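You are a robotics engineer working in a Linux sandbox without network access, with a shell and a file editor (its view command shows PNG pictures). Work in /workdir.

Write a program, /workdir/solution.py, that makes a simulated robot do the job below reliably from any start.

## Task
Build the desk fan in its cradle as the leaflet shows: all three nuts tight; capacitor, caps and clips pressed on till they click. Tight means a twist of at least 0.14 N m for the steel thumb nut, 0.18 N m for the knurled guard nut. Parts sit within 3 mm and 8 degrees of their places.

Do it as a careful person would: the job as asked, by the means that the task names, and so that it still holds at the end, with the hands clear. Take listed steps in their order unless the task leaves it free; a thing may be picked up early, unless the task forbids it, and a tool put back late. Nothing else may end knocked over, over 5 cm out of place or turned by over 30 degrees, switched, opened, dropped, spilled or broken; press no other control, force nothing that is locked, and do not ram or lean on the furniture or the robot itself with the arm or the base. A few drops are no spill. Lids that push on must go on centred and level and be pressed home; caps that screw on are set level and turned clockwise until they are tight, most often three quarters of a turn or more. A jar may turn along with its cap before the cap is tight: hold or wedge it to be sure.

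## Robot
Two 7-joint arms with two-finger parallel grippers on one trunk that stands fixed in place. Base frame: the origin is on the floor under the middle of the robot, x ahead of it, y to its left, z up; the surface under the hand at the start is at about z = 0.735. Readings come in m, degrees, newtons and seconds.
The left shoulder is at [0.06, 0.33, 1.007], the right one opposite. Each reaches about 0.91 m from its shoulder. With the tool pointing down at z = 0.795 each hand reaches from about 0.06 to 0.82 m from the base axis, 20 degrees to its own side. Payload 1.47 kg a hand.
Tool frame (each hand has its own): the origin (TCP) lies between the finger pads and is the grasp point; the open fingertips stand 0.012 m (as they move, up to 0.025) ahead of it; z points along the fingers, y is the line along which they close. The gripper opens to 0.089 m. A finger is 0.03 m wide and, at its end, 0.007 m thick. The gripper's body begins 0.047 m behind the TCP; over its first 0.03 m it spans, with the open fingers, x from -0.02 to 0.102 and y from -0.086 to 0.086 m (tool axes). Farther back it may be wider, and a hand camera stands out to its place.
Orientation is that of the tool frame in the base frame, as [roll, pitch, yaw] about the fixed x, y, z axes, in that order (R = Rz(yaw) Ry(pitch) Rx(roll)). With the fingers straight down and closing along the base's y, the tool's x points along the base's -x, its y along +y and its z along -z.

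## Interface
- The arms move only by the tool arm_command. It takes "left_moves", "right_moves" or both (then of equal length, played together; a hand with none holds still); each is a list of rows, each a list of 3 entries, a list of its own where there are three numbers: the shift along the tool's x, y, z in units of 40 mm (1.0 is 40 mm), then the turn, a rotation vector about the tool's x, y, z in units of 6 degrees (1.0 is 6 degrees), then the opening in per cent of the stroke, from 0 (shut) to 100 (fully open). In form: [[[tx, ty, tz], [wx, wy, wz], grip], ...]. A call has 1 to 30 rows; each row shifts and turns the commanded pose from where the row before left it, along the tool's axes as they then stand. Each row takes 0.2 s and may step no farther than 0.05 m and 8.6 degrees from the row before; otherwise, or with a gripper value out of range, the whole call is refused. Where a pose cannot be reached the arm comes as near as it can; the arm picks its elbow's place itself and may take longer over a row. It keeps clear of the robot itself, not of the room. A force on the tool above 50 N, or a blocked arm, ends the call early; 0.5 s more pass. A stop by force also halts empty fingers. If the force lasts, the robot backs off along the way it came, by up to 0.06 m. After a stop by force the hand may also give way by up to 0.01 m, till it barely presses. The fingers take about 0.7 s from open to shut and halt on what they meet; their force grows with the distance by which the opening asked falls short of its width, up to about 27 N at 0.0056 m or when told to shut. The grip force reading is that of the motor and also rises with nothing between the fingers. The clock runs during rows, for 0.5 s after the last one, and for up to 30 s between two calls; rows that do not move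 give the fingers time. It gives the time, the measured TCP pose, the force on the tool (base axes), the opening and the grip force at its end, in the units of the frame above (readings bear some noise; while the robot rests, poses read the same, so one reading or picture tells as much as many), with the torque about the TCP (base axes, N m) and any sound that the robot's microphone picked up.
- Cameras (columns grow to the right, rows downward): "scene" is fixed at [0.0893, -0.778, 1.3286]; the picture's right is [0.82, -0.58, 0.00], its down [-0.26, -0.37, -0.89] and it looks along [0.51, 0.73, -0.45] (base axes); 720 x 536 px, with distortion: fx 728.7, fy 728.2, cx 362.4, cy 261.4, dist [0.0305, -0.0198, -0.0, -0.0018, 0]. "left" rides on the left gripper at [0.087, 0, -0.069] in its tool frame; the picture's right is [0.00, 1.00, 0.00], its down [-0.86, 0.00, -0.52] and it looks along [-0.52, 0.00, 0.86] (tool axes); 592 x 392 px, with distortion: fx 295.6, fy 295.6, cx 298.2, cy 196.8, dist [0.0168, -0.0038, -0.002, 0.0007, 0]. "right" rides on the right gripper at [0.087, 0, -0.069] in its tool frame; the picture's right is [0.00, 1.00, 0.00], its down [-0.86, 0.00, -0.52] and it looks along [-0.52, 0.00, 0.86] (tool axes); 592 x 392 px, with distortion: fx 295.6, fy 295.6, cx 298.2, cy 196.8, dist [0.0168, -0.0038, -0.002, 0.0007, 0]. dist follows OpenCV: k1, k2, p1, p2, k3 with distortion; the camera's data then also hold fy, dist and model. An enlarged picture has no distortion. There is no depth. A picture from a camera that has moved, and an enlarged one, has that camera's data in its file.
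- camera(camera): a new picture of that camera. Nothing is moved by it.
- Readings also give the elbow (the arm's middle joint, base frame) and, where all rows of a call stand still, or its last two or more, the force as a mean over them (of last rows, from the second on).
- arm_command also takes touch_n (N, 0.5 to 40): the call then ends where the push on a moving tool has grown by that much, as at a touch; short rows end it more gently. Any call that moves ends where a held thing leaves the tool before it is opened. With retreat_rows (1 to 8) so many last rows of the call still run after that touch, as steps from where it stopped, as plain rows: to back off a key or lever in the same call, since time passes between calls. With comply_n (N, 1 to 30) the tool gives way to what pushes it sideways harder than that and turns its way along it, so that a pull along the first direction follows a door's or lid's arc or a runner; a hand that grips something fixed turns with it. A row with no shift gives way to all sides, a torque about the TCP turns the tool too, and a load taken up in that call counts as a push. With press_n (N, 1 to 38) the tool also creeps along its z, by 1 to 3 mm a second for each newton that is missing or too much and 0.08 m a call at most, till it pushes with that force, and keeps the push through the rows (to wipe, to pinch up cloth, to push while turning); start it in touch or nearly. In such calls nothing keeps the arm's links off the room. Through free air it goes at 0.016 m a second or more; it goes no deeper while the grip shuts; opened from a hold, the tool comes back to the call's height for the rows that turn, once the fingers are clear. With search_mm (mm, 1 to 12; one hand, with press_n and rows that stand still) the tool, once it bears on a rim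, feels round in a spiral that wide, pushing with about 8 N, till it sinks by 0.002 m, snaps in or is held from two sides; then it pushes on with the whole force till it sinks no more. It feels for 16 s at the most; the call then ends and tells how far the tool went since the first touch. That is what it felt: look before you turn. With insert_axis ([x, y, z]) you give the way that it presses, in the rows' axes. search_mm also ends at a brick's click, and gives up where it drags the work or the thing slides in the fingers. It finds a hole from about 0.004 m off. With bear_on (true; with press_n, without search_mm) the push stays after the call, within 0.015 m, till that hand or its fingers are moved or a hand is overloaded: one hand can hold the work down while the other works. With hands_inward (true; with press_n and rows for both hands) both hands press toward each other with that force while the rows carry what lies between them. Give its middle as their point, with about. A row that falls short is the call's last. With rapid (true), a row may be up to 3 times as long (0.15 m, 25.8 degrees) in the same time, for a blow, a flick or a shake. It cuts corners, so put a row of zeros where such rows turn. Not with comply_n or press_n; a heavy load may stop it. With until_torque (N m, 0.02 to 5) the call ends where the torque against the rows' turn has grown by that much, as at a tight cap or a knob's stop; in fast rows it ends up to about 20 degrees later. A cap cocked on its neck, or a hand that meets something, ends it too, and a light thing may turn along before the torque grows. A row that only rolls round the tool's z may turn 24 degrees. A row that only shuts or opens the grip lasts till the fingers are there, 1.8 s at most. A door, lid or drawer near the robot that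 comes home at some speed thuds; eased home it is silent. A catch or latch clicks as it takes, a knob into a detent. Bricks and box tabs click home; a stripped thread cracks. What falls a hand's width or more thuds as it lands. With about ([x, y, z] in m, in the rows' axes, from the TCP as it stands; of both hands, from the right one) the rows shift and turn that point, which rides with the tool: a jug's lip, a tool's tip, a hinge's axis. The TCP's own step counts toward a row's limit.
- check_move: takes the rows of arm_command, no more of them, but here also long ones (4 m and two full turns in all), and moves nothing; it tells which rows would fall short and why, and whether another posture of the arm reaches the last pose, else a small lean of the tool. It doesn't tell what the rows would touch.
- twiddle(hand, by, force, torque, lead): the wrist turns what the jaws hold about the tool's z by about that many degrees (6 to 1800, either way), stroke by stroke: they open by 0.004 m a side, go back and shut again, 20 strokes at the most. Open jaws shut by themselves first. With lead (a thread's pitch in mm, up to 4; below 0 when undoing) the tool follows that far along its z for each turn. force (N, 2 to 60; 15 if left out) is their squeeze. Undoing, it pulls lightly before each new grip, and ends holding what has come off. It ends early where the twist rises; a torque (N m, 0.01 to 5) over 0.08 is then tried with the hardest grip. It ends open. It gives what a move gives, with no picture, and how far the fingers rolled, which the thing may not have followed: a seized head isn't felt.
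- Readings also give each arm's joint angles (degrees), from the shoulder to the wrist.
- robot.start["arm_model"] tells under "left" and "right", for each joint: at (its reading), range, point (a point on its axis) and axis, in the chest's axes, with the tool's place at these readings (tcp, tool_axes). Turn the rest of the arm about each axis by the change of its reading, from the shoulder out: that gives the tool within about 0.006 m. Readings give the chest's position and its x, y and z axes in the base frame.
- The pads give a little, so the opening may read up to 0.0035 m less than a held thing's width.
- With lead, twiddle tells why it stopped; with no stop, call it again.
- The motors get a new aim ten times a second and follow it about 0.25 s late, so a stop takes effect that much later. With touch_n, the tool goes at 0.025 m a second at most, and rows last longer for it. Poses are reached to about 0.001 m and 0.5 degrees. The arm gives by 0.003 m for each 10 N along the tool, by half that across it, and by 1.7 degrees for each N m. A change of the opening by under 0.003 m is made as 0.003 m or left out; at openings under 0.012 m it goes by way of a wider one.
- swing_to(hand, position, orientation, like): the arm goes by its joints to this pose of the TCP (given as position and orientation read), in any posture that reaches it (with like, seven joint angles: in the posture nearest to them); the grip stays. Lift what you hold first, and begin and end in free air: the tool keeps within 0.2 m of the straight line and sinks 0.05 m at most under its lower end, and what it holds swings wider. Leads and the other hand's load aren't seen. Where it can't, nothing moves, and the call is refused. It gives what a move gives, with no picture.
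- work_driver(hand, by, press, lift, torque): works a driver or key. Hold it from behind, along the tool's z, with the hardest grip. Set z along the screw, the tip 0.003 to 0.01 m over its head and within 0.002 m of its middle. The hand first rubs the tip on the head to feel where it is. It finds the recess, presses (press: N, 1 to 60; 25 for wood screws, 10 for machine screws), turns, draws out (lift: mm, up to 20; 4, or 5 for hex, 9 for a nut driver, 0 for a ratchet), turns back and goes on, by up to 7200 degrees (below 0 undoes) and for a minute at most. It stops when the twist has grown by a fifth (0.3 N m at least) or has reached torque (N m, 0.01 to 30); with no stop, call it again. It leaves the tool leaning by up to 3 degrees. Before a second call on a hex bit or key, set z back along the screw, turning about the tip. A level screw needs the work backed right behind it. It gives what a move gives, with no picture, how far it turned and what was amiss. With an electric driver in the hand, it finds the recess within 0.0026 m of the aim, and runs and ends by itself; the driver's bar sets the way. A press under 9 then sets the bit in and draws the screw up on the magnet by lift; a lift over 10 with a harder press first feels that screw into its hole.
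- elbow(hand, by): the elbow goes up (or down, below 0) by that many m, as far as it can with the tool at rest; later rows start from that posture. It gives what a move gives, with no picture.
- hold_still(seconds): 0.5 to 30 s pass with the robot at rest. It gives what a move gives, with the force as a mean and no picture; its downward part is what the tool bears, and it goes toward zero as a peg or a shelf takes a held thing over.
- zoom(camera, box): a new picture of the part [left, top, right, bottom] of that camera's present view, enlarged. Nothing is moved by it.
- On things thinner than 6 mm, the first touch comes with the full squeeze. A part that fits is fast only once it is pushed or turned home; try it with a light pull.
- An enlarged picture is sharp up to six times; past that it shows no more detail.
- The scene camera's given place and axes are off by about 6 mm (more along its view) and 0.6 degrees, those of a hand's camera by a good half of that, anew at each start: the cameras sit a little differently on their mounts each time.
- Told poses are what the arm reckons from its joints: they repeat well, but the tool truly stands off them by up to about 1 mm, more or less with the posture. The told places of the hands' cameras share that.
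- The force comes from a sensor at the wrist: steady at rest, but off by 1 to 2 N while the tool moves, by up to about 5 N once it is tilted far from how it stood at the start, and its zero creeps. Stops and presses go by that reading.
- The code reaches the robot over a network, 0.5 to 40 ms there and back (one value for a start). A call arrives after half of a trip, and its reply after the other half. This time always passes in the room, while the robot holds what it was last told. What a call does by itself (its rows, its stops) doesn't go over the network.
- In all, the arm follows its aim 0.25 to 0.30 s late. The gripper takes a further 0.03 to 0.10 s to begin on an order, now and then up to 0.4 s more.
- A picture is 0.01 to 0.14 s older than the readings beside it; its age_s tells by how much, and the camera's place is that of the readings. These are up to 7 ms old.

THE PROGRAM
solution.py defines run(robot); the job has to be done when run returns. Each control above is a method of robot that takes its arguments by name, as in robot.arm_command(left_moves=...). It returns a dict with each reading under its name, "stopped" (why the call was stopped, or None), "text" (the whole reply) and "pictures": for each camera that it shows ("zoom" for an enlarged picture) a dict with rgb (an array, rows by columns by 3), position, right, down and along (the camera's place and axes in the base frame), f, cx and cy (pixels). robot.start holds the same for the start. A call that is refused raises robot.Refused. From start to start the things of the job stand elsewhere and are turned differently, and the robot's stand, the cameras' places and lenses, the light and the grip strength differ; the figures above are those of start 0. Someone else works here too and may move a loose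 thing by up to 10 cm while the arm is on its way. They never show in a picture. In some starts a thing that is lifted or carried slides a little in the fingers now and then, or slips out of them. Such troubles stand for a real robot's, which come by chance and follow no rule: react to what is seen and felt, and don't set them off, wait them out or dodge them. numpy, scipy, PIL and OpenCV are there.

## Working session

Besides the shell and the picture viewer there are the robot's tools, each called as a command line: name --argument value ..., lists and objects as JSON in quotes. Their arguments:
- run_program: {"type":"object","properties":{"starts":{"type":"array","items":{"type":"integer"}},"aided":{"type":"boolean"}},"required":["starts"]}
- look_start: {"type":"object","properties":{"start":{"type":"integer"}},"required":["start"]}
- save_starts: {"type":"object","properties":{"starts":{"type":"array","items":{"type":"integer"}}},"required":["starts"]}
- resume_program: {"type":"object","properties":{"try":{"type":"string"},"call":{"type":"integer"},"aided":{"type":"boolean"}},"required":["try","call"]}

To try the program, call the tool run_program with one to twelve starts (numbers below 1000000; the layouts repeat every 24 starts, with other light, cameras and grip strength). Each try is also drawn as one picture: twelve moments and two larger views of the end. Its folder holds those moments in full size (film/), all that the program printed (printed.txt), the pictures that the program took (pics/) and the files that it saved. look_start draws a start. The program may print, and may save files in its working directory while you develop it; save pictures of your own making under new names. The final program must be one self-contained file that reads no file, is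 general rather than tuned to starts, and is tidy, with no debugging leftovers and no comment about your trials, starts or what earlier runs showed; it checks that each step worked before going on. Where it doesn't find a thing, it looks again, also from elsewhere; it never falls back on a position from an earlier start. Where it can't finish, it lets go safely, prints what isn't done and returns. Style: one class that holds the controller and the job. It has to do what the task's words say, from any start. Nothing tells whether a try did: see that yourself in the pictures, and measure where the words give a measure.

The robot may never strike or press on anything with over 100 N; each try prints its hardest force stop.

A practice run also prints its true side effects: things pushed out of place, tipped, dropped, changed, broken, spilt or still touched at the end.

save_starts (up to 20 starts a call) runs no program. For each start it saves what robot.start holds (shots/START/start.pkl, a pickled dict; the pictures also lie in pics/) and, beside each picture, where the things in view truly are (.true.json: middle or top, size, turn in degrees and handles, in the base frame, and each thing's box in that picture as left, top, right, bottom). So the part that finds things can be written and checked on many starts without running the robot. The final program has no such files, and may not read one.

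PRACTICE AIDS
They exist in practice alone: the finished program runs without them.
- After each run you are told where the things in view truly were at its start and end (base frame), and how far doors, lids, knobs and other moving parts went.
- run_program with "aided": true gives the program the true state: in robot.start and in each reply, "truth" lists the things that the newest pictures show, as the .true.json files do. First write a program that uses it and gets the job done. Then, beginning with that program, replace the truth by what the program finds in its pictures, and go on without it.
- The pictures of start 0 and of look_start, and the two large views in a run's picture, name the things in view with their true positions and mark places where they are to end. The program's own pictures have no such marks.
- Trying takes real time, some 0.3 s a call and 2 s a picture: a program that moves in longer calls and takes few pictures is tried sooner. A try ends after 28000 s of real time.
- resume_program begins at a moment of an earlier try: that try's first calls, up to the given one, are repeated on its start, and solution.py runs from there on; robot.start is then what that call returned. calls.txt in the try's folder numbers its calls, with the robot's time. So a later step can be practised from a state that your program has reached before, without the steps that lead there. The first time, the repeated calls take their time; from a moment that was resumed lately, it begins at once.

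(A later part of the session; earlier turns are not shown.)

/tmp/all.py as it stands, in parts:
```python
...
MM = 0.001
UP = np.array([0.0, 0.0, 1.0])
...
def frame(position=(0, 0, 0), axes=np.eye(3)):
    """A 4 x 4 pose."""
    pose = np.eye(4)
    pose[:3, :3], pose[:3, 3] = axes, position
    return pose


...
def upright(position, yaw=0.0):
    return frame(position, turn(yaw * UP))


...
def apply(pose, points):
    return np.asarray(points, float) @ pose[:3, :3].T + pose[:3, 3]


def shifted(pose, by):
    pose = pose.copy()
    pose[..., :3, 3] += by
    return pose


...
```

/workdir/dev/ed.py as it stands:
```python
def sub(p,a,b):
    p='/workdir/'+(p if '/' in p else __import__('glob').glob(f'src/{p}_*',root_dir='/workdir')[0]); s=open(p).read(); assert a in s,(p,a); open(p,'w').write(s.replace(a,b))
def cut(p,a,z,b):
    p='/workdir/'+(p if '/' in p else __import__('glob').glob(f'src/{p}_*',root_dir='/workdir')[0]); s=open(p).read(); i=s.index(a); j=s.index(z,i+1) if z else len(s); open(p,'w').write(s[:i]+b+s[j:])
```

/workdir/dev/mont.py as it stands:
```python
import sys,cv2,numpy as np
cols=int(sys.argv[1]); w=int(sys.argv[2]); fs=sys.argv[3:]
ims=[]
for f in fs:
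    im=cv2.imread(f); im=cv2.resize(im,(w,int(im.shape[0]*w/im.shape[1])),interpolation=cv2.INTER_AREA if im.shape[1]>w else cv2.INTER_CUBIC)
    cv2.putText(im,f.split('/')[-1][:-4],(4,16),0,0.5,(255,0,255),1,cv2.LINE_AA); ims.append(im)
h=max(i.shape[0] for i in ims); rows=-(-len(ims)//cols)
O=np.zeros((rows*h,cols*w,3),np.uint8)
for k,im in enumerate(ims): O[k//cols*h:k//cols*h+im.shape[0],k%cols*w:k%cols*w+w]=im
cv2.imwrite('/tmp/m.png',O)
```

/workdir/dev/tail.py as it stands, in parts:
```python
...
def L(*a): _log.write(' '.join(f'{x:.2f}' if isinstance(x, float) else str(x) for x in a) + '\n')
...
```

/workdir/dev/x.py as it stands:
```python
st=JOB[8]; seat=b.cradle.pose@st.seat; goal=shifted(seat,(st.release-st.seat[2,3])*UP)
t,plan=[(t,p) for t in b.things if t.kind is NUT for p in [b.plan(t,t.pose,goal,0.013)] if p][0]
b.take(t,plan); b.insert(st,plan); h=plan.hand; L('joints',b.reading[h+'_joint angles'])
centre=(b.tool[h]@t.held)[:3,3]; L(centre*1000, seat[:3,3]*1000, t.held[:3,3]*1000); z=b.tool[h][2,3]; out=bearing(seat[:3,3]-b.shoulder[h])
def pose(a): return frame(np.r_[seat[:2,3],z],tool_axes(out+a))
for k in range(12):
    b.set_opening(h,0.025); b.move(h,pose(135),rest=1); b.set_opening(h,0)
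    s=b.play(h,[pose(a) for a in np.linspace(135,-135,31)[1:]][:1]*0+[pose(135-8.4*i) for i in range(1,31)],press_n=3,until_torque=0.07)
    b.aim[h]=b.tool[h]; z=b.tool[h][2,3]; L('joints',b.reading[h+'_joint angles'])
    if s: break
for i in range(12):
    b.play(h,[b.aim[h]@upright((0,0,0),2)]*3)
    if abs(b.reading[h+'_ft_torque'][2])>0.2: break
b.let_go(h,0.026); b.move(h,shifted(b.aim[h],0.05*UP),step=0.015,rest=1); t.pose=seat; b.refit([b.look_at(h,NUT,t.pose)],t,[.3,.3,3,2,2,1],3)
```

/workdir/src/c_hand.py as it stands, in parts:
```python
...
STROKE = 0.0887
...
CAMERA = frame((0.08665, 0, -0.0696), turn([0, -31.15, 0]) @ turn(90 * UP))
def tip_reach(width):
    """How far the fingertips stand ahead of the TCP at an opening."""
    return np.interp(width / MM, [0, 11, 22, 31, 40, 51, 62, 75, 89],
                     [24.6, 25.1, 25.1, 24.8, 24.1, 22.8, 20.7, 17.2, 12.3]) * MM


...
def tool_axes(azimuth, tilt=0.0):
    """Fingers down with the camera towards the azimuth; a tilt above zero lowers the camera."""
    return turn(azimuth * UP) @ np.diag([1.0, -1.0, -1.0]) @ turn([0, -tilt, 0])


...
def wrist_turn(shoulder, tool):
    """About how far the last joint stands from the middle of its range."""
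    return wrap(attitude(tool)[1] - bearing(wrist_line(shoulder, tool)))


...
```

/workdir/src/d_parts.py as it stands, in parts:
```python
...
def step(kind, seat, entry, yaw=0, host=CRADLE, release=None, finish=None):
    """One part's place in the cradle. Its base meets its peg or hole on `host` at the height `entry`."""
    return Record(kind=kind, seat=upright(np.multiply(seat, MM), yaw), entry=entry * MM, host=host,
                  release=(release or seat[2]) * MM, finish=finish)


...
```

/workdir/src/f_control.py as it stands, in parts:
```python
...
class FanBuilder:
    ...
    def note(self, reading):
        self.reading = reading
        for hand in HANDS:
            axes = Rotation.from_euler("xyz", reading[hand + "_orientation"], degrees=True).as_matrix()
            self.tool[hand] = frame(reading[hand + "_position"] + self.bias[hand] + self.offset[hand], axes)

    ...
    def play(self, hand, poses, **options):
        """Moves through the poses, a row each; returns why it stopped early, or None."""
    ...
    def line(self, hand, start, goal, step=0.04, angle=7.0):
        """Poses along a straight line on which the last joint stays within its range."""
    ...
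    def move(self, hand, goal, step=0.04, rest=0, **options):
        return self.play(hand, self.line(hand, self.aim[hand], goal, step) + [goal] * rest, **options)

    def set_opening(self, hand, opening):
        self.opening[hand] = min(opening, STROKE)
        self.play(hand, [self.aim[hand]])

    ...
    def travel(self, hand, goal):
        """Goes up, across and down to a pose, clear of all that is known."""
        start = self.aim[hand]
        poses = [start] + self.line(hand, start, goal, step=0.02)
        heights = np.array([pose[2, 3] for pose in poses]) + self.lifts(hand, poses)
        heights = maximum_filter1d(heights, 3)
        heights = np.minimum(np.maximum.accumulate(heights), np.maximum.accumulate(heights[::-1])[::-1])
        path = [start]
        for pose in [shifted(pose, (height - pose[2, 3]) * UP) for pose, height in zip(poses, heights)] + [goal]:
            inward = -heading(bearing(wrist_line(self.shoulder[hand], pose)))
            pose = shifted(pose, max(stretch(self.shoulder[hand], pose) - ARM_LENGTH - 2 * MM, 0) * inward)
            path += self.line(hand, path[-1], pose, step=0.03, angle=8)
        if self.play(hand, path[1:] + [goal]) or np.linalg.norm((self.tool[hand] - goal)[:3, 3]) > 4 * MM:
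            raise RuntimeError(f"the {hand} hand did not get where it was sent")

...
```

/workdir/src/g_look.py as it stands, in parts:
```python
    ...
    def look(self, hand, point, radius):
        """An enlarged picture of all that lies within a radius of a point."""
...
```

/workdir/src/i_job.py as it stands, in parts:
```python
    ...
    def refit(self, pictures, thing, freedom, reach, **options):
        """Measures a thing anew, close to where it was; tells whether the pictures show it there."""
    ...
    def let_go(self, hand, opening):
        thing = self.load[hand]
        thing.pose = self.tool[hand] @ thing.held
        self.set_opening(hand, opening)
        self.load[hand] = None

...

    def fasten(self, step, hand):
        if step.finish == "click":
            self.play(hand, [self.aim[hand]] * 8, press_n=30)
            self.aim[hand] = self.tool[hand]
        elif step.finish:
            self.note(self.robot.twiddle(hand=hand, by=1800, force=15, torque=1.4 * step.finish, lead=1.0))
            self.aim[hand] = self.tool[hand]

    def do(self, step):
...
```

```bash
cd /workdir; W=230 dev/lg 60 | sed 's/  */ /g' | grep -v 'r 1 t\|w 2[45]'
```

```text
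 plan 0s thumb nut None
 plan 0s thumb nut ('left', (1.6), 0, 0, (5.0), 'open', 30, 'az', -15, -60)
 #210 arm_c r 30 t 367.50 [ 327.7 -400.2 1061.5] F [-0.4, -0.4, -0.3] T -0.01 az 0 w 27.90 0.00 
 #211 arm_c r 2 t 368.40 [ 328. -399.8 1061.7] F [-0.4, -0.2, -0.4] T -0.01 az 0 w 27.90 0.10 
 #212 swing r 0 t 370.00 [ 329.8 -400.9 1060.2] F [-0.8, -0.3, -0.5] T 0.00 az 0 w 27.90 0.10 
 #213 arm_c l 25 t 375.80 [604.2 148.3 825.3] F [-0.1, -0.2, -0.1] T 0.00 az -15 w 49.60 0.10 
 fit1 refit thumb nut sup 0.61 col 1.00 d [ 0.4 -0.2 0.1] [ 0. 0. -0.] at [106.3 35.6 0.1] slant 0.00
 #215 arm_c l 1 t 377.00 [604.1 148.5 825.1] F [-0.2, 0.2, -0.1] T 0.00 az -15 w 29.60 0.10 
 #216 arm_c l 3 t 378.10 [604.8 148.1 780.4] F [-0.2, 0.0, 0.3] T 0.00 az -15 w 29.60 0.10 
 #217 arm_c l 5 {'touch_n': 6} t 379.70 [604.7 148.1 765.3] F [-0.3, 0.1, 0.2] T 0.00 az -15 w 29.60 0.00 
 fit2 refit thumb nut sup 0.65 col 1.00 d [-0.1 0.1 0.2] [ 0. 0. -0.] at [106.3 35.7 0.3] slant 0.00
 #219 arm_c l 2 t 380.80 [604.7 148.2 765.1] F [-0.5, 0.2, 0.1] T 0.00 az -15 w 29.60 0.10 
 #220 arm_c l 1 t 381.70 [604.7 148.2 765.2] F [-0.1, 0.1, 0.2] T 0.00 az -15 w 19.20 26.90 
 #221 arm_c l 4 t 383.10 [604.9 149.2 785.4] F [-0.3, 0.2, 0.0] T -0.01 az -15 w 19.20 26.60 
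 fit3 weigh_up thumb nut sup 0.64 col 1.00 d [0.2 1.3 0. ] [-0. -0.4 -0. ] at [105.9 35.9 20.7] slant 0.42
 #223 arm_c l 12 t 386.20 [639.9 89.5 867.7] F [-0.3, 0.0, -0.5] T 0.00 az -60 w 19.20 27.00 
 fit4 weigh_up thumb nut sup 0.54 col 0.90 d [ 0.1 0. -0.1] [-0. -0. -0.] at [ 46.5 0.3 103.1] slant 0.31
 fit5 sight cradle sup 0.60 col 0.00 d [-0.2 0.5 0. ] [-0. 0. -0.] at [0.5 0.2 0. ] slant 0.00
 #226 arm_c l 1 t 387.10 [639.5 91.3 864.6] F [-0.1, 0.2, -0.3] T 0.00 az -60 w 19.20 27.00 
 #227 arm_c l 4 {'touch_n': 5} t 388.50 [639.7 90.5 858. ] F [-0.1, -0.1, -0.3] T 0.00 az -60 w 19.20 26.70 
 #228 arm_c l 4 {'touch_n': 6} t 390.20 [639.8 92.2 847.1] F [-0.5, 0.2, 0.5] T 0.00 az -60 w 19.20 27.20 stopped in row 4 (left hand): TOUCH 
 insert 8s height 82.21
joints [5.0, 38.7, 22.7, 85.6, -16.1, 58.1, -28.7]
[639.4 92.9 817.8] [639.8 92. 812.8] [-0.6 -0.1 30.6]
 #231 arm_c l 1 t 397.90 [640.3 91.7 847.5] F [0.3, -0.4, 0.2] T 0.00 az 113 w 19.60 26.70 
 #232 arm_c l 30 {'press_n': 3, 'until_torque': 0.07} t 404.50 [640.1 91.4 846.2] F [-0.7, 0.6, 2.8] T 0.01 az -139 w 19.60 27.30 
joints [-2.5, 42.8, 34.2, 83.1, -25.6, 62.3, -102.7]
 #236 arm_c l 1 t 415.20 [640.7 91.4 844.8] F [-0.1, 0.4, 0.0] T -0.01 az 113 w 19.90 26.40 
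 #237 arm_c l 30 {'press_n': 3, 'until_torque': 0.07} t 423.40 [640.1 91.8 843.6] F [-1.1, 1.7, 2.8] T -0.01 az -139 w 19.60 27.20 
joints [-1.3, 42.0, 32.2, 84.0, -24.2, 60.8, -103.2]
 #241 arm_c l 1 t 434.10 [640.5 91.6 842.8] F [0.0, 0.1, 0.0] T -0.03 az 113 w 19.60 27.00 
 #242 arm_c l 30 {'press_n': 3, 'until_torque': 0.07} t 439.10 [640.3 91.7 842.2] F [1.5, 0.1, 0.7] T 0.00 az 5 w 19.20 26.80 stopped in row 14 (left hand): the torque grew by the amount asked 
joints [18.5, 37.9, 4.9, 84.4, -3.2, 58.1, 29.3]
 #243 arm_c l 3 t 440.20 [640.5 91.7 842.2] F [2.1, -0.3, 0.2] T 0.34 az 4 w 19.20 27.10 
 fit6 refit thumb nut sup 0.62 col 1.00 d [-0.1 0.2 4.7] [-0.8 -0.1 -0. ] at [48.1 0.1 82. ] slant 0.79
```

```bash
cd /workdir/runs/015_start0; ls film pics | tr '\n' ' '; python3 ../../dev/mont.py 2 700 f006.jpg film/$(ls film | tail -1)
```

```text
film: 00_0s.png 01_19s.png 02_61s.png 03_83s.png 04_137s.png 05_168s.png 06_188s.png 07_228s.png 08_272s.png 09_325s.png 10_387s.png 11_443s.png  pics: 237_zoom.json 237_zoom.png 243_zoom.json 243_zoom.png 247_zoom.json 247_zoom.png 251_zoom.json 251_zoom.png 253_zoom.json 253_zoom.png 254_zoom.json 254_zoom.png 278_zoom.json 278_zoom.png 
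```

View /workdir/runs/015_start0/film.png

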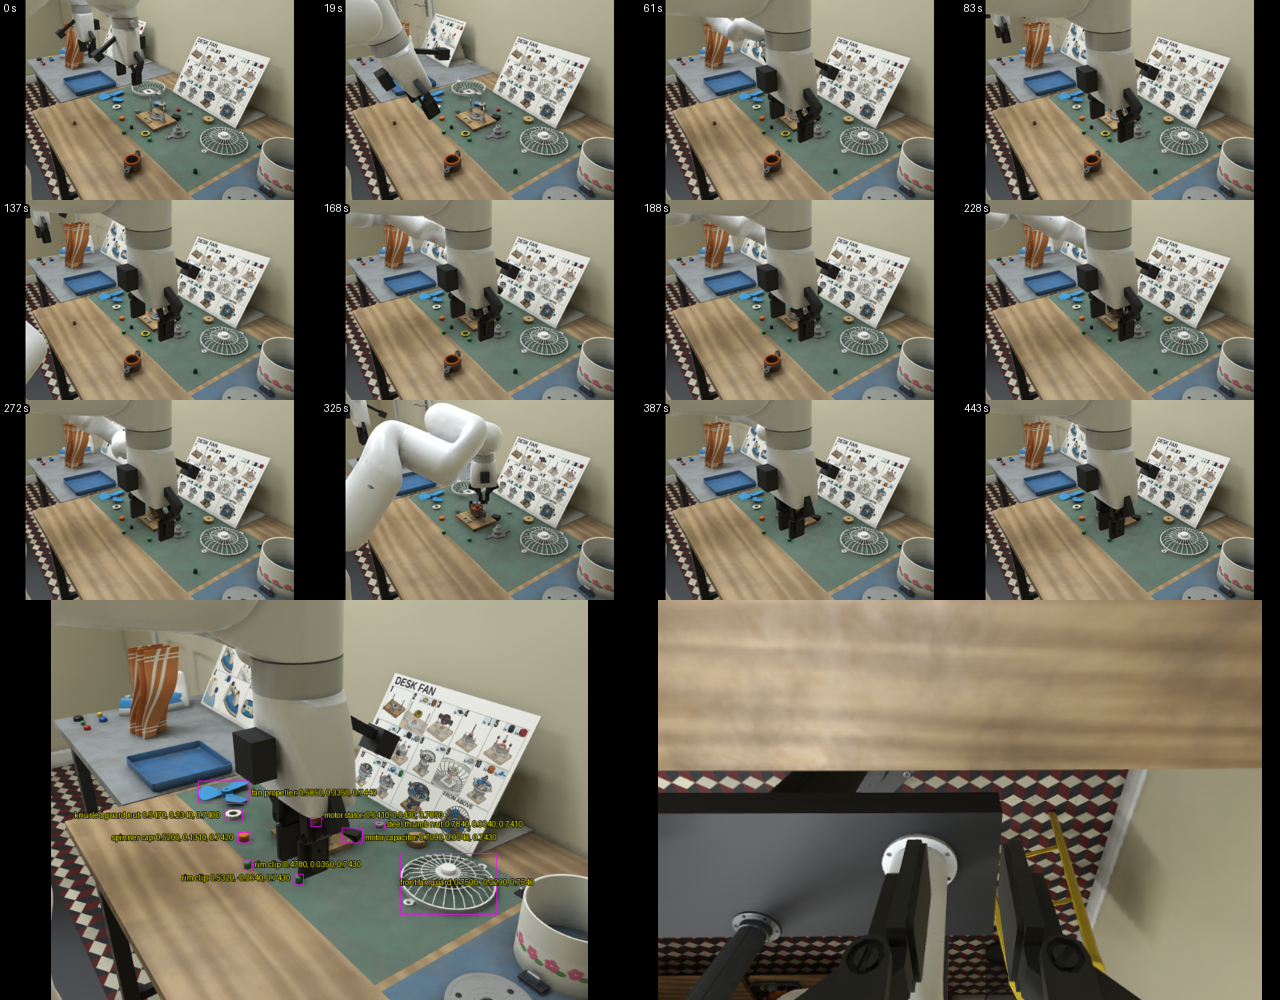

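View /workdir/runs/015_start0/f006.jpg

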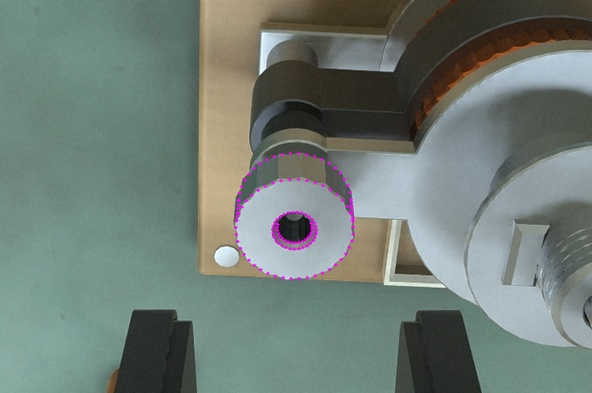

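```bash
cd /workdir; python3 - <<'P'
s=open('/workdir/dev/x.py').read()
i=s.index('for i in range(12):\n    b.play')
s=s[:i]+'''out_=[]
for d in [-0.4]*8+[-2]*20+[2]*34:
    b.note(b.robot.r.arm_command(**{h+'_moves':[[[0,0,0],[0,0,d/6],0]]*1})); b.robot.n+=1; out_.append((round(b.reading[h+'_orientation'][2],1),b.reading[h+'_ft_torque'][2]))
    if d>0 and abs(b.reading[h+'_ft_torque'][2])>0.3: break
L(' '.join(f'{a}:{t}' for a,t in out_)); b.aim[h]=b.tool[h]
b.let_go(h,0.026); b.move(h,shifted(b.aim[h],0.05*UP),step=0.015,rest=1); t.pose=seat; t.seated=True
b.opening[h]=STROKE
ax=tool_axes(180+25,40); p=apply(seat,(0,0,0)); b.travel(h,frame(p-ax@apply(CAMERA,0.2*UP),ax)); b.refit([b.look(h,p,0.02)],t,[.3,.3,3,2,2,1],3); cv2.imwrite('side.png',b.look(h,p,0.02).rgb[:,:,::-1].astype('u1'))
'''
s=s.replace("180+25,40","-20,35")
open('/workdir/dev/x.py','w').write(s)
P
dev/mk 8 014_start0 8 /workdir/dev/x.py
```

```text
['== checkpoint 8 call 209']
```

resume_program --try "014_start0" --call 209

```text
start 0: the program ran to its end; ended at 462 s after 82 calls; force stops 0; side effects: none; picture: runs/016_start0/film.png
truly, at the start (base frame, m): bronze bush middle [0.345, 0.213, 0.741], turned 150.0 degrees; oil wick ring middle [0.541, -0.021, 0.739], turned 175.0 degrees; motor stator middle [0.409, -0.156, 0.753], turned 39.0 degrees; motor rotor middle [0.702, 0.096, 0.795], turned -148.0 degrees; thrust collar middle [0.762, 0.054, 0.74], turned 48.0 degrees; spacer sleeve middle [0.52, 0.049, 0.741], turned -14.0 degrees; spacer sleeve middle [0.558, -0.291, 0.741], turned 50.0 degrees; motor end bell middle [0.644, -0.093, 0.754], turned 175.0 degrees; rear fan guard middle [0.76, 0.298, 0.757], turned -90.0 degrees; fan propeller middle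 [0.585, 0.335, 0.744], turned -90.0 degrees; front fan guard middle [0.75, -0.229, 0.754], turned 0.0 degrees; steel thumb nut middle [0.605, 0.149, 0.741], turned -62.0 degrees; steel thumb nut middle [0.784, 0.004, 0.741], turned 4.0 degrees; motor capacitor middle [0.709, 0.004, 0.743], turned -63.0 degrees; knurled guard nut middle [0.547, 0.234, 0.74], turned -88.0 degrees; spinner cap middle [0.52, 0.131, 0.742], turned -53.0 degrees
truly, at the end (base frame, m): motor stator middle [0.641, 0.043, 0.785], turned 90.0 degrees; motor rotor middle [0.641, 0.043, 0.817], turned -162.0 degrees; spacer sleeve middle [0.64, 0.092, 0.801], turned -42.0 degrees; motor end bell middle [0.64, 0.043, 0.826], turned 90.0 degrees; rear fan guard middle [0.76, 0.298, 0.757], turned -90.0 degrees; fan propeller middle [0.585, 0.335, 0.744], turned -90.0 degrees; front fan guard middle [0.75, -0.229, 0.754], turned 0.0 degrees; steel thumb nut middle [0.64, 0.091, 0.822], turned -102.0 degrees; steel thumb nut middle [0.784, 0.004, 0.741], turned 4.0 degrees; motor capacitor middle [0.709, 0.004, 0.743], turned -63.0 degrees; knurled guard nut middle [0.547, 0.234, 0.74], turned -88.0 degrees; spinner cap middle [0.52, 0.131, 0.742], turned -53.0 degrees; rim clip middle [0.478, 0.035, 0.743], turned -139.0 degrees; rim clip middle [0.532, -0.064, 0.743], turned 82.0 degrees; guard cap middle [0.717, 0.155, 0.742], turned -176.0 degrees; desk fan leaflet middle [0.95, 0.012, 0.868], turned -91.0 degrees
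53, in call
    out = getattr(s.r, name)(**kw)
           ~~~~~~~~~~~~^^
Refused: row 12 steps farther than a row can; nothing moved
```

```bash
cd /workdir; W=900 dev/lg 12 | sed 's/  */ /g' | grep -v 'r 1 t\|w 2[45]'
```

```text
 #236 arm_c l 1 t 415.10 [640. 92.1 842.5] F [1.0, 0.6, -0.2] T 0.00 az 113 w 19.60 26.80 
 #237 arm_c l 30 {'press_n': 3, 'until_torque': 0.07} t 419.00 [641.9 92.2 841.6] F [5.0, -0.2, 0.1] T 0.02 az 4 w 19.20 27.30 stopped in row 15 (left hand): the torque grew by the amount asked 
joints [17.3, 37.8, 6.5, 85.0, -4.7, 57.1, 29.5]
4.5:0.0 5.0:-0.02 5.3:-0.01 5.7:-0.01 6.3:-0.01 6.6:0.0 6.9:-0.01 7.2:-0.01 9.3:-0.03 11.3:-0.02 13.5:0.0 15.2:-0.01 17.3:-0.02 19.3:-0.01 21.3:-0.01 23.4:-0.01 25.4:0.0 27.1:-0.02 29.4:-0.02 31.4:-0.02 33.5:-0.02 35.5:-0.01 37.3:-0.01 39.4:-0.02 41.4:-0.02 43.6:-0.02 45.7:-0.02 47.7:-0.01 45.7:0.0 43.7:0.01 41.9:0.02 39.8:0.0 37.8:0.01 35.7:0.02 33.7:0.02 31.6:0.01 29.9:0.01 27.8:0.01 26.0:0.01 24.0:0.01 22.0:0.0 19.7:0.01 17.7:0.02 15.7:0.02 13.7:-0.01 11.9:0.01 9.8:0.01 7.5:0.01 6.0:0.02 3.9:0.24 2.8:0.53
 #289 arm_c l 1 t 460.10 [641.7 91.9 841.3] F [0.8, 0.6, 0.2] T 0.04 az 3 w 26.40 0.00 
 #290 arm_c l 5 t 461.70 [640. 92.1 891.7] F [-0.1, 0.4, 0.0] T -0.01 az 2 w 26.40 0.10 
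Traceback (most recent call last):
Refused: row 12 steps farther than a row can; nothing moved
```

```bash
cd /workdir; python3 - <<'P'
exec(open('/workdir/dev/ed.py').read())
sub('f',"""        if self.play(hand, path[1:] + [goal]) or""","""        if self.play(hand, path[1:] + self.line(hand, path[-1], goal)) or""")
cut('i','    def fasten','    def do(','''    def twist(self, hand):
        """The torque against a clockwise turn of the upright tool."""
        return self.reading[hand + "_ft_torque"][2]

    def screw(self, step, hand):
        """Turns a nut down in strokes of the wrist that keep the fingers' links off the rotor's shaft."""
        kind, seat = step.kind, self.cradle.pose @ step.seat
        grips = [seat @ frame((kind.band[0] + tip_reach(kind.width)) * UP, tool_axes(side)) for side in (0, 180)]
        middle = min(grips, key=lambda grip: abs(wrist_turn(self.shoulder[hand], grip)))
        stroke = [middle @ upright((0, 0, 0), angle) for angle in np.linspace(-60, 60, 16)]
        for _ in range(24):
            self.set_opening(hand, kind.width + 5 * MM)
            self.aim[hand] = self.tool[hand]
            self.move(hand, stroke[0], step=0.005, rest=1)
            self.set_opening(hand, 0)
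            slack = self.twist(hand)
            if self.play(hand, stroke[1:], press_n=3, until_torque=0.06):
                self.aim[hand] = self.tool[hand]
                for _ in range(15):
                    self.play(hand, [self.aim[hand] @ upright((0, 0, 0), 1.5)] * 2)
                    if self.twist(hand) - slack > 1.5 * step.finish:
                        return
        raise RuntimeError(f"the {kind.name} does not get tight")

    def fasten(self, step, hand):
        if step.finish == "click":
            self.play(hand, [self.aim[hand]] * 8, press_n=30)
            self.aim[hand] = self.tool[hand]
        elif step.finish:
            self.screw(step, hand)

''')
P
dev/mk 11 014_start0 8
```

```text
['== checkpoint 8 call 209']
```

resume_program --try "014_start0" --call 209

```text
start 0: the program ran to its end; ended at 726 s after 176 calls; force stops 0; side effects: df bell is still touched; df nut is still touched; picture: runs/017_start0/film.png
truly, at the start (base frame, m): bronze bush middle [0.345, 0.213, 0.741], turned 150.0 degrees; oil wick ring middle [0.541, -0.021, 0.739], turned 175.0 degrees; motor stator middle [0.409, -0.156, 0.753], turned 39.0 degrees; motor rotor middle [0.702, 0.096, 0.795], turned -148.0 degrees; thrust collar middle [0.762, 0.054, 0.74], turned 48.0 degrees; spacer sleeve middle [0.52, 0.049, 0.741], turned -14.0 degrees; spacer sleeve middle [0.558, -0.291, 0.741], turned 50.0 degrees; motor end bell middle [0.644, -0.093, 0.754], turned 175.0 degrees; rear fan guard middle [0.76, 0.298, 0.757], turned -90.0 degrees; fan propeller middle [0.585, 0.335, 0.744], turned -90.0 degrees; front fan guard middle [0.75, -0.229, 0.754], turned 0.0 degrees; steel thumb nut middle [0.605, 0.149, 0.741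], turned -62.0 degrees; steel thumb nut middle [0.784, 0.004, 0.741], turned 4.0 degrees; motor capacitor middle [0.709, 0.004, 0.743], turned -63.0 degrees; knurled guard nut middle [0.547, 0.234, 0.74], turned -88.0 degrees; spinner cap middle [0.52, 0.131, 0.742], turned -53.0 degrees
truly, at the end (base frame, m): motor stator middle [0.641, 0.043, 0.785], turned 90.0 degrees; motor rotor middle [0.64, 0.043, 0.817], turned -163.0 degrees; spacer sleeve middle [0.64, 0.091, 0.801], turned -41.0 degrees; motor end bell middle [0.639, 0.043, 0.826], turned 90.0 degrees; rear fan guard middle [0.76, 0.298, 0.757], turned -90.0 degrees; fan propeller middle [0.585, 0.335, 0.744], turned -90.0 degrees; front fan guard middle [0.75, -0.229, 0.754], turned 0.0 degrees; steel thumb nut middle [0.64, 0.091, 0.818], turned 57.0 degrees; steel thumb nut middle [0.784, 0.004, 0.741], turned 4.0 degrees; motor capacitor middle [0.709, 0.004, 0.743], turned -63.0 degrees; knurled guard nut middle [0.547, 0.234, 0.74], turned -88.0 degrees; spinner cap middle [0.52, 0.131, 0.742], turned -53.0 degrees; rim clip middle [0.478, 0.035, 0.743], turned -139.0 degrees; rim clip middle [0.532, -0.064, 0.743], turned 82.0 degrees; guard cap middle [0.717, 0.155, 0.742], turned -176.0 degrees; desk fan leaflet middle [0.95, 0.012, 0.868], turned -91.0 degrees
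the thumb nut does not get tight
self.fasten(step, hand)
    ~~~~~~~~~~~^^^^^^^^^^^^
  File "solution.py", line 1220, in fasten
    self.screw(step, hand)
    ~~~~~~~~~~^^^^^^^^^^^^
  File "solution.py", line 1213, in screw
    raise RuntimeError(f"the {kind.name} does not get tight")
RuntimeError: the thumb nut does not get tight
```

```bash
cd /workdir; W=200 dev/lg 300 | sed 's/  */ /g' | grep  'until\|arm_c . 2 t\|plan\|insert\|STEP\|Error\|refit' | sed "s/{'press_n': 3, 'until_torque': 0.06}//" | tail -70 | cut -c1-150
```

```text
 #270 arm_c l 2 t 492.50 [639.2 87.8 841. ] F [-3.5, 0.6, 1.3] T 0.01 az -102 w 19.20 26.70 
 #271 arm_c l 2 t 493.40 [639.2 87.8 841. ] F [-3.5, 0.8, 0.6] T 0.03 az -103 w 19.20 26.90 
 #272 arm_c l 2 t 494.40 [639. 87.9 840.9] F [-3.8, 0.8, 1.4] T 0.03 az -105 w 19.20 27.00 
 #273 arm_c l 2 t 495.40 [638.8 87.7 841. ] F [-3.4, 1.0, 0.9] T 0.03 az -106 w 19.20 27.00 
 #274 arm_c l 2 t 496.40 [638.7 87.8 840.9] F [-3.2, 0.2, 0.7] T 0.03 az -108 w 19.20 26.90 
 #275 arm_c l 2 t 497.30 [638.6 87.8 840.9] F [-3.4, 0.5, 1.2] T 0.02 az -109 w 19.20 26.90 
 #276 arm_c l 2 t 498.30 [638.5 87.9 840.8] F [-6.1, 1.7, 1.8] T 0.02 az -111 w 19.20 27.30 
 #280 arm_c l 15  t 509.00 [639. 91. 841.3] F [-6.7, 0.1, 1.9] T 0.01 az -150 w 19.60 27.10 
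 #284 arm_c l 15  t 518.90 [640.3 88.4 839.9] F [-0.5, 0.2, 0.6] T 0.01 az -90 w 19.90 27.10 stopped in row 9 (left hand): the torque grew by the amou
 #285 arm_c l 2 t 519.80 [640.2 88.4 839.9] F [-0.3, 0.0, 0.4] T 0.00 az -91 w 19.90 27.00 
 #286 arm_c l 2 t 520.80 [640.1 88.4 839.9] F [-0.4, 0.5, 0.5] T 0.00 az -93 w 19.90 27.40 
 #287 arm_c l 2 t 521.80 [640. 88.4 839.9] F [-0.6, 0.1, 0.5] T 0.00 az -94 w 19.90 27.40 
 #288 arm_c l 2 t 522.70 [639.9 88.4 839.9] F [-0.9, 0.2, 0.2] T 0.02 az -96 w 19.90 26.60 
 #289 arm_c l 2 t 523.70 [639.9 88.4 839.9] F [-3.0, 1.5, 1.0] T 0.01 az -97 w 19.90 26.60 
 #290 arm_c l 2 t 524.70 [639.8 88.4 839.8] F [-3.3, 1.9, 1.0] T 0.01 az -99 w 19.90 27.00 
 #291 arm_c l 2 t 525.60 [639.8 88.4 839.8] F [-3.4, 1.8, 0.8] T 0.00 az -100 w 19.90 27.00 
 #292 arm_c l 2 t 526.60 [639.5 88.6 839.9] F [-3.3, 1.7, 0.8] T -0.01 az -102 w 19.90 26.80 
 #293 arm_c l 2 t 527.60 [639.4 88.6 839.9] F [-4.2, 1.0, 1.0] T 0.02 az -103 w 19.90 26.90 
 #294 arm_c l 2 t 528.50 [639.3 88.7 839.8] F [-4.4, 1.3, 1.1] T 0.03 az -105 w 19.90 27.20 
 #295 arm_c l 2 t 529.50 [639.3 88.7 839.8] F [-3.9, 1.1, 0.7] T 0.02 az -106 w 19.90 27.30 
 #296 arm_c l 2 t 530.50 [639.1 88.8 839.8] F [-3.3, 1.0, 1.2] T 0.01 az -108 w 19.90 26.80 
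 #297 arm_c l 2 t 531.50 [639.1 88.8 839.7] F [-4.2, 1.3, 0.8] T 0.02 az -109 w 19.60 27.00 
 #298 arm_c l 2 t 532.40 [639. 88.8 839.7] F [-4.2, 0.9, 0.9] T 0.01 az -111 w 19.60 27.50 
 #299 arm_c l 2 t 533.40 [639.1 88.8 839.6] F [-4.2, 0.9, 1.1] T 0.02 az -112 w 19.60 26.80 
 #303 arm_c l 15  t 543.70 [638.6 90.7 841.8] F [-7.1, 1.6, 2.9] T 0.02 az -150 w 19.20 26.70 
 #307 arm_c l 15  t 556.40 [637.9 90.3 840.7] F [-11.1, -0.1, 2.3] T 0.02 az -150 w 19.20 26.40 
 #311 arm_c l 15  t 567.90 [637.6 90.2 842.3] F [-16.6, 0.7, 3.9] T 0.04 az -150 w 19.20 26.90 
 #315 arm_c l 15  t 579.80 [635.2 88.7 843.1] F [-12.4, -2.0, 3.6] T 0.04 az -150 w 19.20 26.70 
 #319 arm_c l 15  t 589.10 [641.1 88.8 840.5] F [-0.5, 0.5, 0.1] T 0.02 az -70 w 19.20 27.10 stopped in row 7 (left hand): the torque grew by the amou
 #320 arm_c l 2 t 590.10 [641. 88.7 840.5] F [-0.6, 0.1, 0.1] T 0.02 az -72 w 19.20 26.60 
 #321 arm_c l 2 t 591.10 [640.9 88.7 840.5] F [-0.5, 0.2, 0.1] T 0.01 az -74 w 19.20 27.00 
 #322 arm_c l 2 t 592.00 [640.8 88.7 840.5] F [-0.4, 0.2, -0.2] T 0.00 az -75 w 19.20 26.50 
 #323 arm_c l 2 t 593.00 [640.7 88.7 840.4] F [-0.3, -0.2, 0.2] T 0.01 az -76 w 19.20 27.00 
 #324 arm_c l 2 t 594.00 [640.6 88.7 840.4] F [-1.6, -1.5, 0.4] T 0.01 az -78 w 19.20 26.30 
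 #325 arm_c l 2 t 595.00 [640.7 88.6 840.3] F [-2.1, -1.5, 0.3] T 0.02 az -80 w 19.20 27.20 
 #326 arm_c l 2 t 595.90 [640.7 88.6 840.3] F [-2.8, -1.3, 0.7] T 0.02 az -81 w 19.20 26.90 
 #327 arm_c l 2 t 596.90 [640.6 88.5 840.3] F [-4.6, -0.1, 1.3] T 0.02 az -83 w 19.20 27.20 
 #328 arm_c l 2 t 597.90 [640.6 88.5 840.3] F [-4.6, 0.4, 1.0] T 0.02 az -84 w 19.20 27.30 
 #329 arm_c l 2 t 598.80 [640.5 88.5 840.2] F [-4.0, -0.5, 0.6] T 0.03 az -86 w 19.20 27.10 
 #330 arm_c l 2 t 599.80 [640.4 88.5 840.2] F [-4.3, -0.3, 1.3] T 0.01 az -87 w 19.20 26.70 
 #331 arm_c l 2 t 600.80 [640.3 88.4 840.2] F [-5.0, -0.2, 1.6] T 0.02 az -89 w 19.20 26.90 
 #332 arm_c l 2 t 601.70 [640.2 88.5 840.2] F [-4.6, -0.4, 1.6] T 0.01 az -90 w 19.20 26.70 
 #333 arm_c l 2 t 602.70 [640.1 88.5 840.3] F [-4.3, -0.2, 1.2] T 0.03 az -91 w 19.20 26.80 
 #334 arm_c l 2 t 603.70 [640.1 88.5 840.3] F [-4.9, 0.0, 1.0] T 0.04 az -93 w 19.20 26.50 
 #338 arm_c l 15  t 614.00 [638.9 90.7 840.4] F [-7.3, 0.7, 4.0] T 0.02 az -150 w 19.20 26.30 
 #342 arm_c l 15  t 625.50 [638.9 90.7 840.7] F [-10.7, 0.6, 3.2] T 0.03 az -150 w 19.60 27.10 
 #346 arm_c l 15  t 638.10 [637.5 90.3 841.9] F [-15.0, -0.5, 3.8] T 0.04 az -150 w 19.20 26.90 
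 #350 arm_c l 15  t 650.50 [635.8 89.1 842.1] F [-11.2, -2.3, 2.8] T 0.03 az -150 w 19.20 26.60 
 #354 arm_c l 15  t 661.60 [637.3 89.8 841.8] F [-9.4, -3.3, 3.6] T 0.02 az -150 w 19.20 26.40 
 #358 arm_c l 15  t 674.30 [639.3 91.2 837.9] F [-9.9, -3.0, 1.4] T 0.02 az -150 w 19.20 27.20 
 #362 arm_c l 15  t 686.60 [639.4 91.2 838.5] F [-11.4, -3.0, 3.4] T 0.02 az -150 w 19.20 26.90 
 #366 arm_c l 15  t 698.90 [639.1 91.2 838.1] F [-12.3, -2.5, 3.0] T 0.02 az -150 w 19.20 27.20 
 #370 arm_c l 15  t 711.90 [639.9 91.7 837.7] F [-0.1, 0.8, 0.5] T 0.01 az -146 w 19.20 27.00 stopped in row 15 (left hand): the torque grew by the am
 #371 arm_c l 2 t 712.80 [639.9 91.7 837.7] F [-0.1, 0.3, 0.0] T 0.03 az -147 w 19.20 27.00 
 #372 arm_c l 2 t 713.80 [639.9 91.7 837.7] F [0.5, -0.1, 0.0] T 0.04 az -149 w 19.20 26.90 
 #373 arm_c l 2 t 714.80 [639.9 91.7 837.7] F [-0.4, 0.7, 0.3] T 0.03 az -150 w 19.20 27.40 
 #374 arm_c l 2 t 715.70 [639.9 91.7 837.7] F [-0.2, 0.6, 0.6] T 0.03 az -152 w 19.20 26.50 
 #375 arm_c l 2 t 716.70 [639.9 91.7 837.7] F [-0.2, 0.0, 0.1] T 0.03 az -153 w 19.20 27.30 
 #376 arm_c l 2 t 717.70 [639.8 91.7 837.6] F [-0.1, 0.2, -0.1] T 0.04 az -154 w 19.20 27.00 
 #377 arm_c l 2 t 718.60 [639.8 91.7 837.6] F [0.0, 0.0, 0.2] T 0.04 az -156 w 19.20 26.80 
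 #378 arm_c l 2 t 719.60 [639.8 91.7 837.6] F [-0.7, -0.1, 0.2] T 0.05 az -157 w 19.20 26.80 
 #379 arm_c l 2 t 720.60 [639.8 91.7 837.6] F [-0.1, 0.0, 0.1] T 0.05 az -159 w 19.20 26.70 
 #380 arm_c l 2 t 721.50 [639.8 91.7 837.6] F [-0.1, 0.2, 0.2] T 0.05 az -160 w 19.20 27.10 
 #381 arm_c l 2 t 722.50 [639.8 91.7 837.6] F [-0.2, 0.1, 0.5] T 0.05 az -162 w 19.20 26.80 
 #382 arm_c l 2 t 723.50 [639.8 91.8 837.6] F [0.1, 0.6, 0.2] T 0.06 az -164 w 19.20 27.00 
 #383 arm_c l 2 t 724.40 [639.8 91.8 837.6] F [-0.6, 0.7, 0.5] T 0.06 az -165 w 19.20 27.00 
 #384 arm_c l 2 t 725.40 [639.8 91.8 837.6] F [0.3, 0.2, 0.3] T 0.05 az -166 w 19.20 26.70 
 #385 arm_c l 2 t 726.40 [639.8 91.8 837.6] F [-0.1, -0.1, 0.2] T 0.06 az -168 w 19.20 26.60 
 L('STEP', i, JOB[i].kind.name); b.fit_part(JOB[i]); checkpoint(b, i + 1)
RuntimeError: the thumb nut does not get tight
```

```bash
cd /workdir; W=200 dev/lg 400 | sed 's/  */ /g' | sed "s/{'press_n': 3, 'until_torque': 0.06}//" | grep -A16 'insert' | cut -c1-120;  W=200 dev/lg 400 | sed 's/  */ /g' | sed "s/{'press_n': 3, 'until_torque': 0.06}//" | grep -A15 '#300' | cut -c1-120
```

```text
 insert 14s height 80.50
 #230 arm_c l 1 t 398.30 [640.6 91.1 845.7] F [-0.3, 0.0, 0.2] T 0.00 az -60 w 24.90 0.10 
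 #231 arm_c l 6 t 400.10 [640.7 91.5 841.7] F [0.0, 0.2, -0.1] T -0.01 az -30 w 24.90 0.10 
 #232 arm_c l 1 t 401.10 [640.7 91.5 841.6] F [-0.1, -0.2, 0.0] T -0.01 az -30 w 19.20 27.30 
 #233 arm_c l 15  t 405.10 [639.7 91.5 841. ] F [-4.4, 1.2, 2.4] T 0.01 az -150 w 19.20 26.90 
 #234 arm_c l 1 t 406.50 [639.8 91.5 841. ] F [0.1, 0.2, -0.1] T -0.01 az -150 w 25.30 0.10 
 #235 arm_c l 19 t 410.90 [640.5 91.9 839.4] F [0.1, -0.2, -0.1] T 0.00 az -30 w 25.30 0.10 
 #236 arm_c l 1 t 411.80 [640.4 91.7 839.3] F [-0.4, -0.2, 0.2] T 0.00 az -30 w 19.20 27.00 
 #237 arm_c l 15  t 415.80 [639.7 91.6 838.9] F [-3.9, 0.8, 1.4] T 0.02 az -150 w 19.20 27.60 
 #238 arm_c l 1 t 417.20 [639.6 91.6 838.8] F [0.2, 0.2, 0.1] T 0.00 az -150 w 25.30 0.00 
 #239 arm_c l 19 t 421.60 [640.7 91.7 841.6] F [0.0, 0.1, -0.3] T -0.01 az -29 w 25.30 0.10 
 #240 arm_c l 1 t 422.50 [640.7 91.5 841.8] F [0.1, -0.4, 0.2] T 0.01 az -29 w 19.20 26.70 
 #241 arm_c l 15  t 426.50 [639.3 91.2 841.3] F [-4.6, 0.7, 3.3] T 0.01 az -149 w 19.20 27.00 
 #242 arm_c l 1 t 427.90 [639.3 91.2 841.3] F [0.0, 0.2, 0.2] T 0.00 az -150 w 25.30 0.10 
 #243 arm_c l 19 t 432.30 [641.9 91.6 840.7] F [0.0, 0.0, 0.0] T 0.00 az -30 w 25.30 0.10 
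 #244 arm_c l 1 t 433.20 [641.6 91.1 840.7] F [-0.9, -0.9, 0.2] T 0.00 az -30 w 19.20 26.80 
 #245 arm_c l 15  t 438.80 [638.9 90.7 840.1] F [-9.1, 0.2, 4.8] T 0.02 az -150 w 19.20 26.70 
 #300 arm_c l 1 t 534.80 [639.2 88.8 839.7] F [0.1, 0.3, 0.0] T 0.00 az -112 w 24.90 0.00 
 #301 arm_c l 13 t 537.90 [641.4 90.6 842.7] F [-0.2, 0.3, 0.2] T -0.01 az -30 w 24.90 0.00 
 #302 arm_c l 1 t 538.90 [641.6 91. 842.6] F [-0.1, 0.2, 0.2] T -0.01 az -30 w 19.60 27.00 
 #303 arm_c l 15  t 543.70 [638.6 90.7 841.8] F [-7.1, 1.6, 2.9] T 0.02 az -150 w 19.20 26.70 
 #304 arm_c l 1 t 545.10 [638.6 90.7 841.7] F [-0.4, 0.1, 0.0] T 0.00 az -150 w 24.30 0.00 
 #305 arm_c l 19 t 549.40 [642.9 91.5 841.7] F [-0.3, 0.1, 0.2] T 0.00 az -30 w 24.90 0.00 
 #306 arm_c l 1 t 550.40 [642.4 90.3 841.4] F [-1.5, -1.5, 0.0] T -0.01 az -30 w 19.20 27.10 
 #307 arm_c l 15  t 556.40 [637.9 90.3 840.7] F [-11.1, -0.1, 2.3] T 0.02 az -150 w 19.20 26.40 
 #308 arm_c l 1 t 557.80 [638. 90.4 840.7] F [-0.2, 0.0, 0.1] T 0.00 az -149 w 24.30 0.10 
 #309 arm_c l 19 t 562.10 [644.6 92.4 843.3] F [-1.1, -1.4, -0.6] T 0.01 az -30 w 24.90 0.60 
 #310 arm_c l 1 t 563.10 [643.5 89.8 843.2] F [-3.9, -3.7, 0.6] T 0.03 az -30 w 19.60 27.20 
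 #311 arm_c l 15  t 567.90 [637.6 90.2 842.3] F [-16.6, 0.7, 3.9] T 0.04 az -150 w 19.20 26.90 
 #312 arm_c l 1 t 569.20 [637.7 90.3 842.3] F [-0.2, 0.0, 0.1] T 0.00 az -150 w 24.90 0.10 
 #313 arm_c l 19 t 573.60 [646.4 91.2 844.2] F [-2.6, -1.8, -0.1] T -0.01 az -30 w 25.30 1.90 
 #314 arm_c l 1 t 574.60 [645.4 88.5 844.3] F [-4.1, -4.6, 0.1] T 0.03 az -30 w 19.20 27.30 
 #315 arm_c l 15  t 579.80 [635.2 88.7 843.1] F [-12.4, -2.0, 3.6] T 0.04 az -150 w 19.20 26.70 
```

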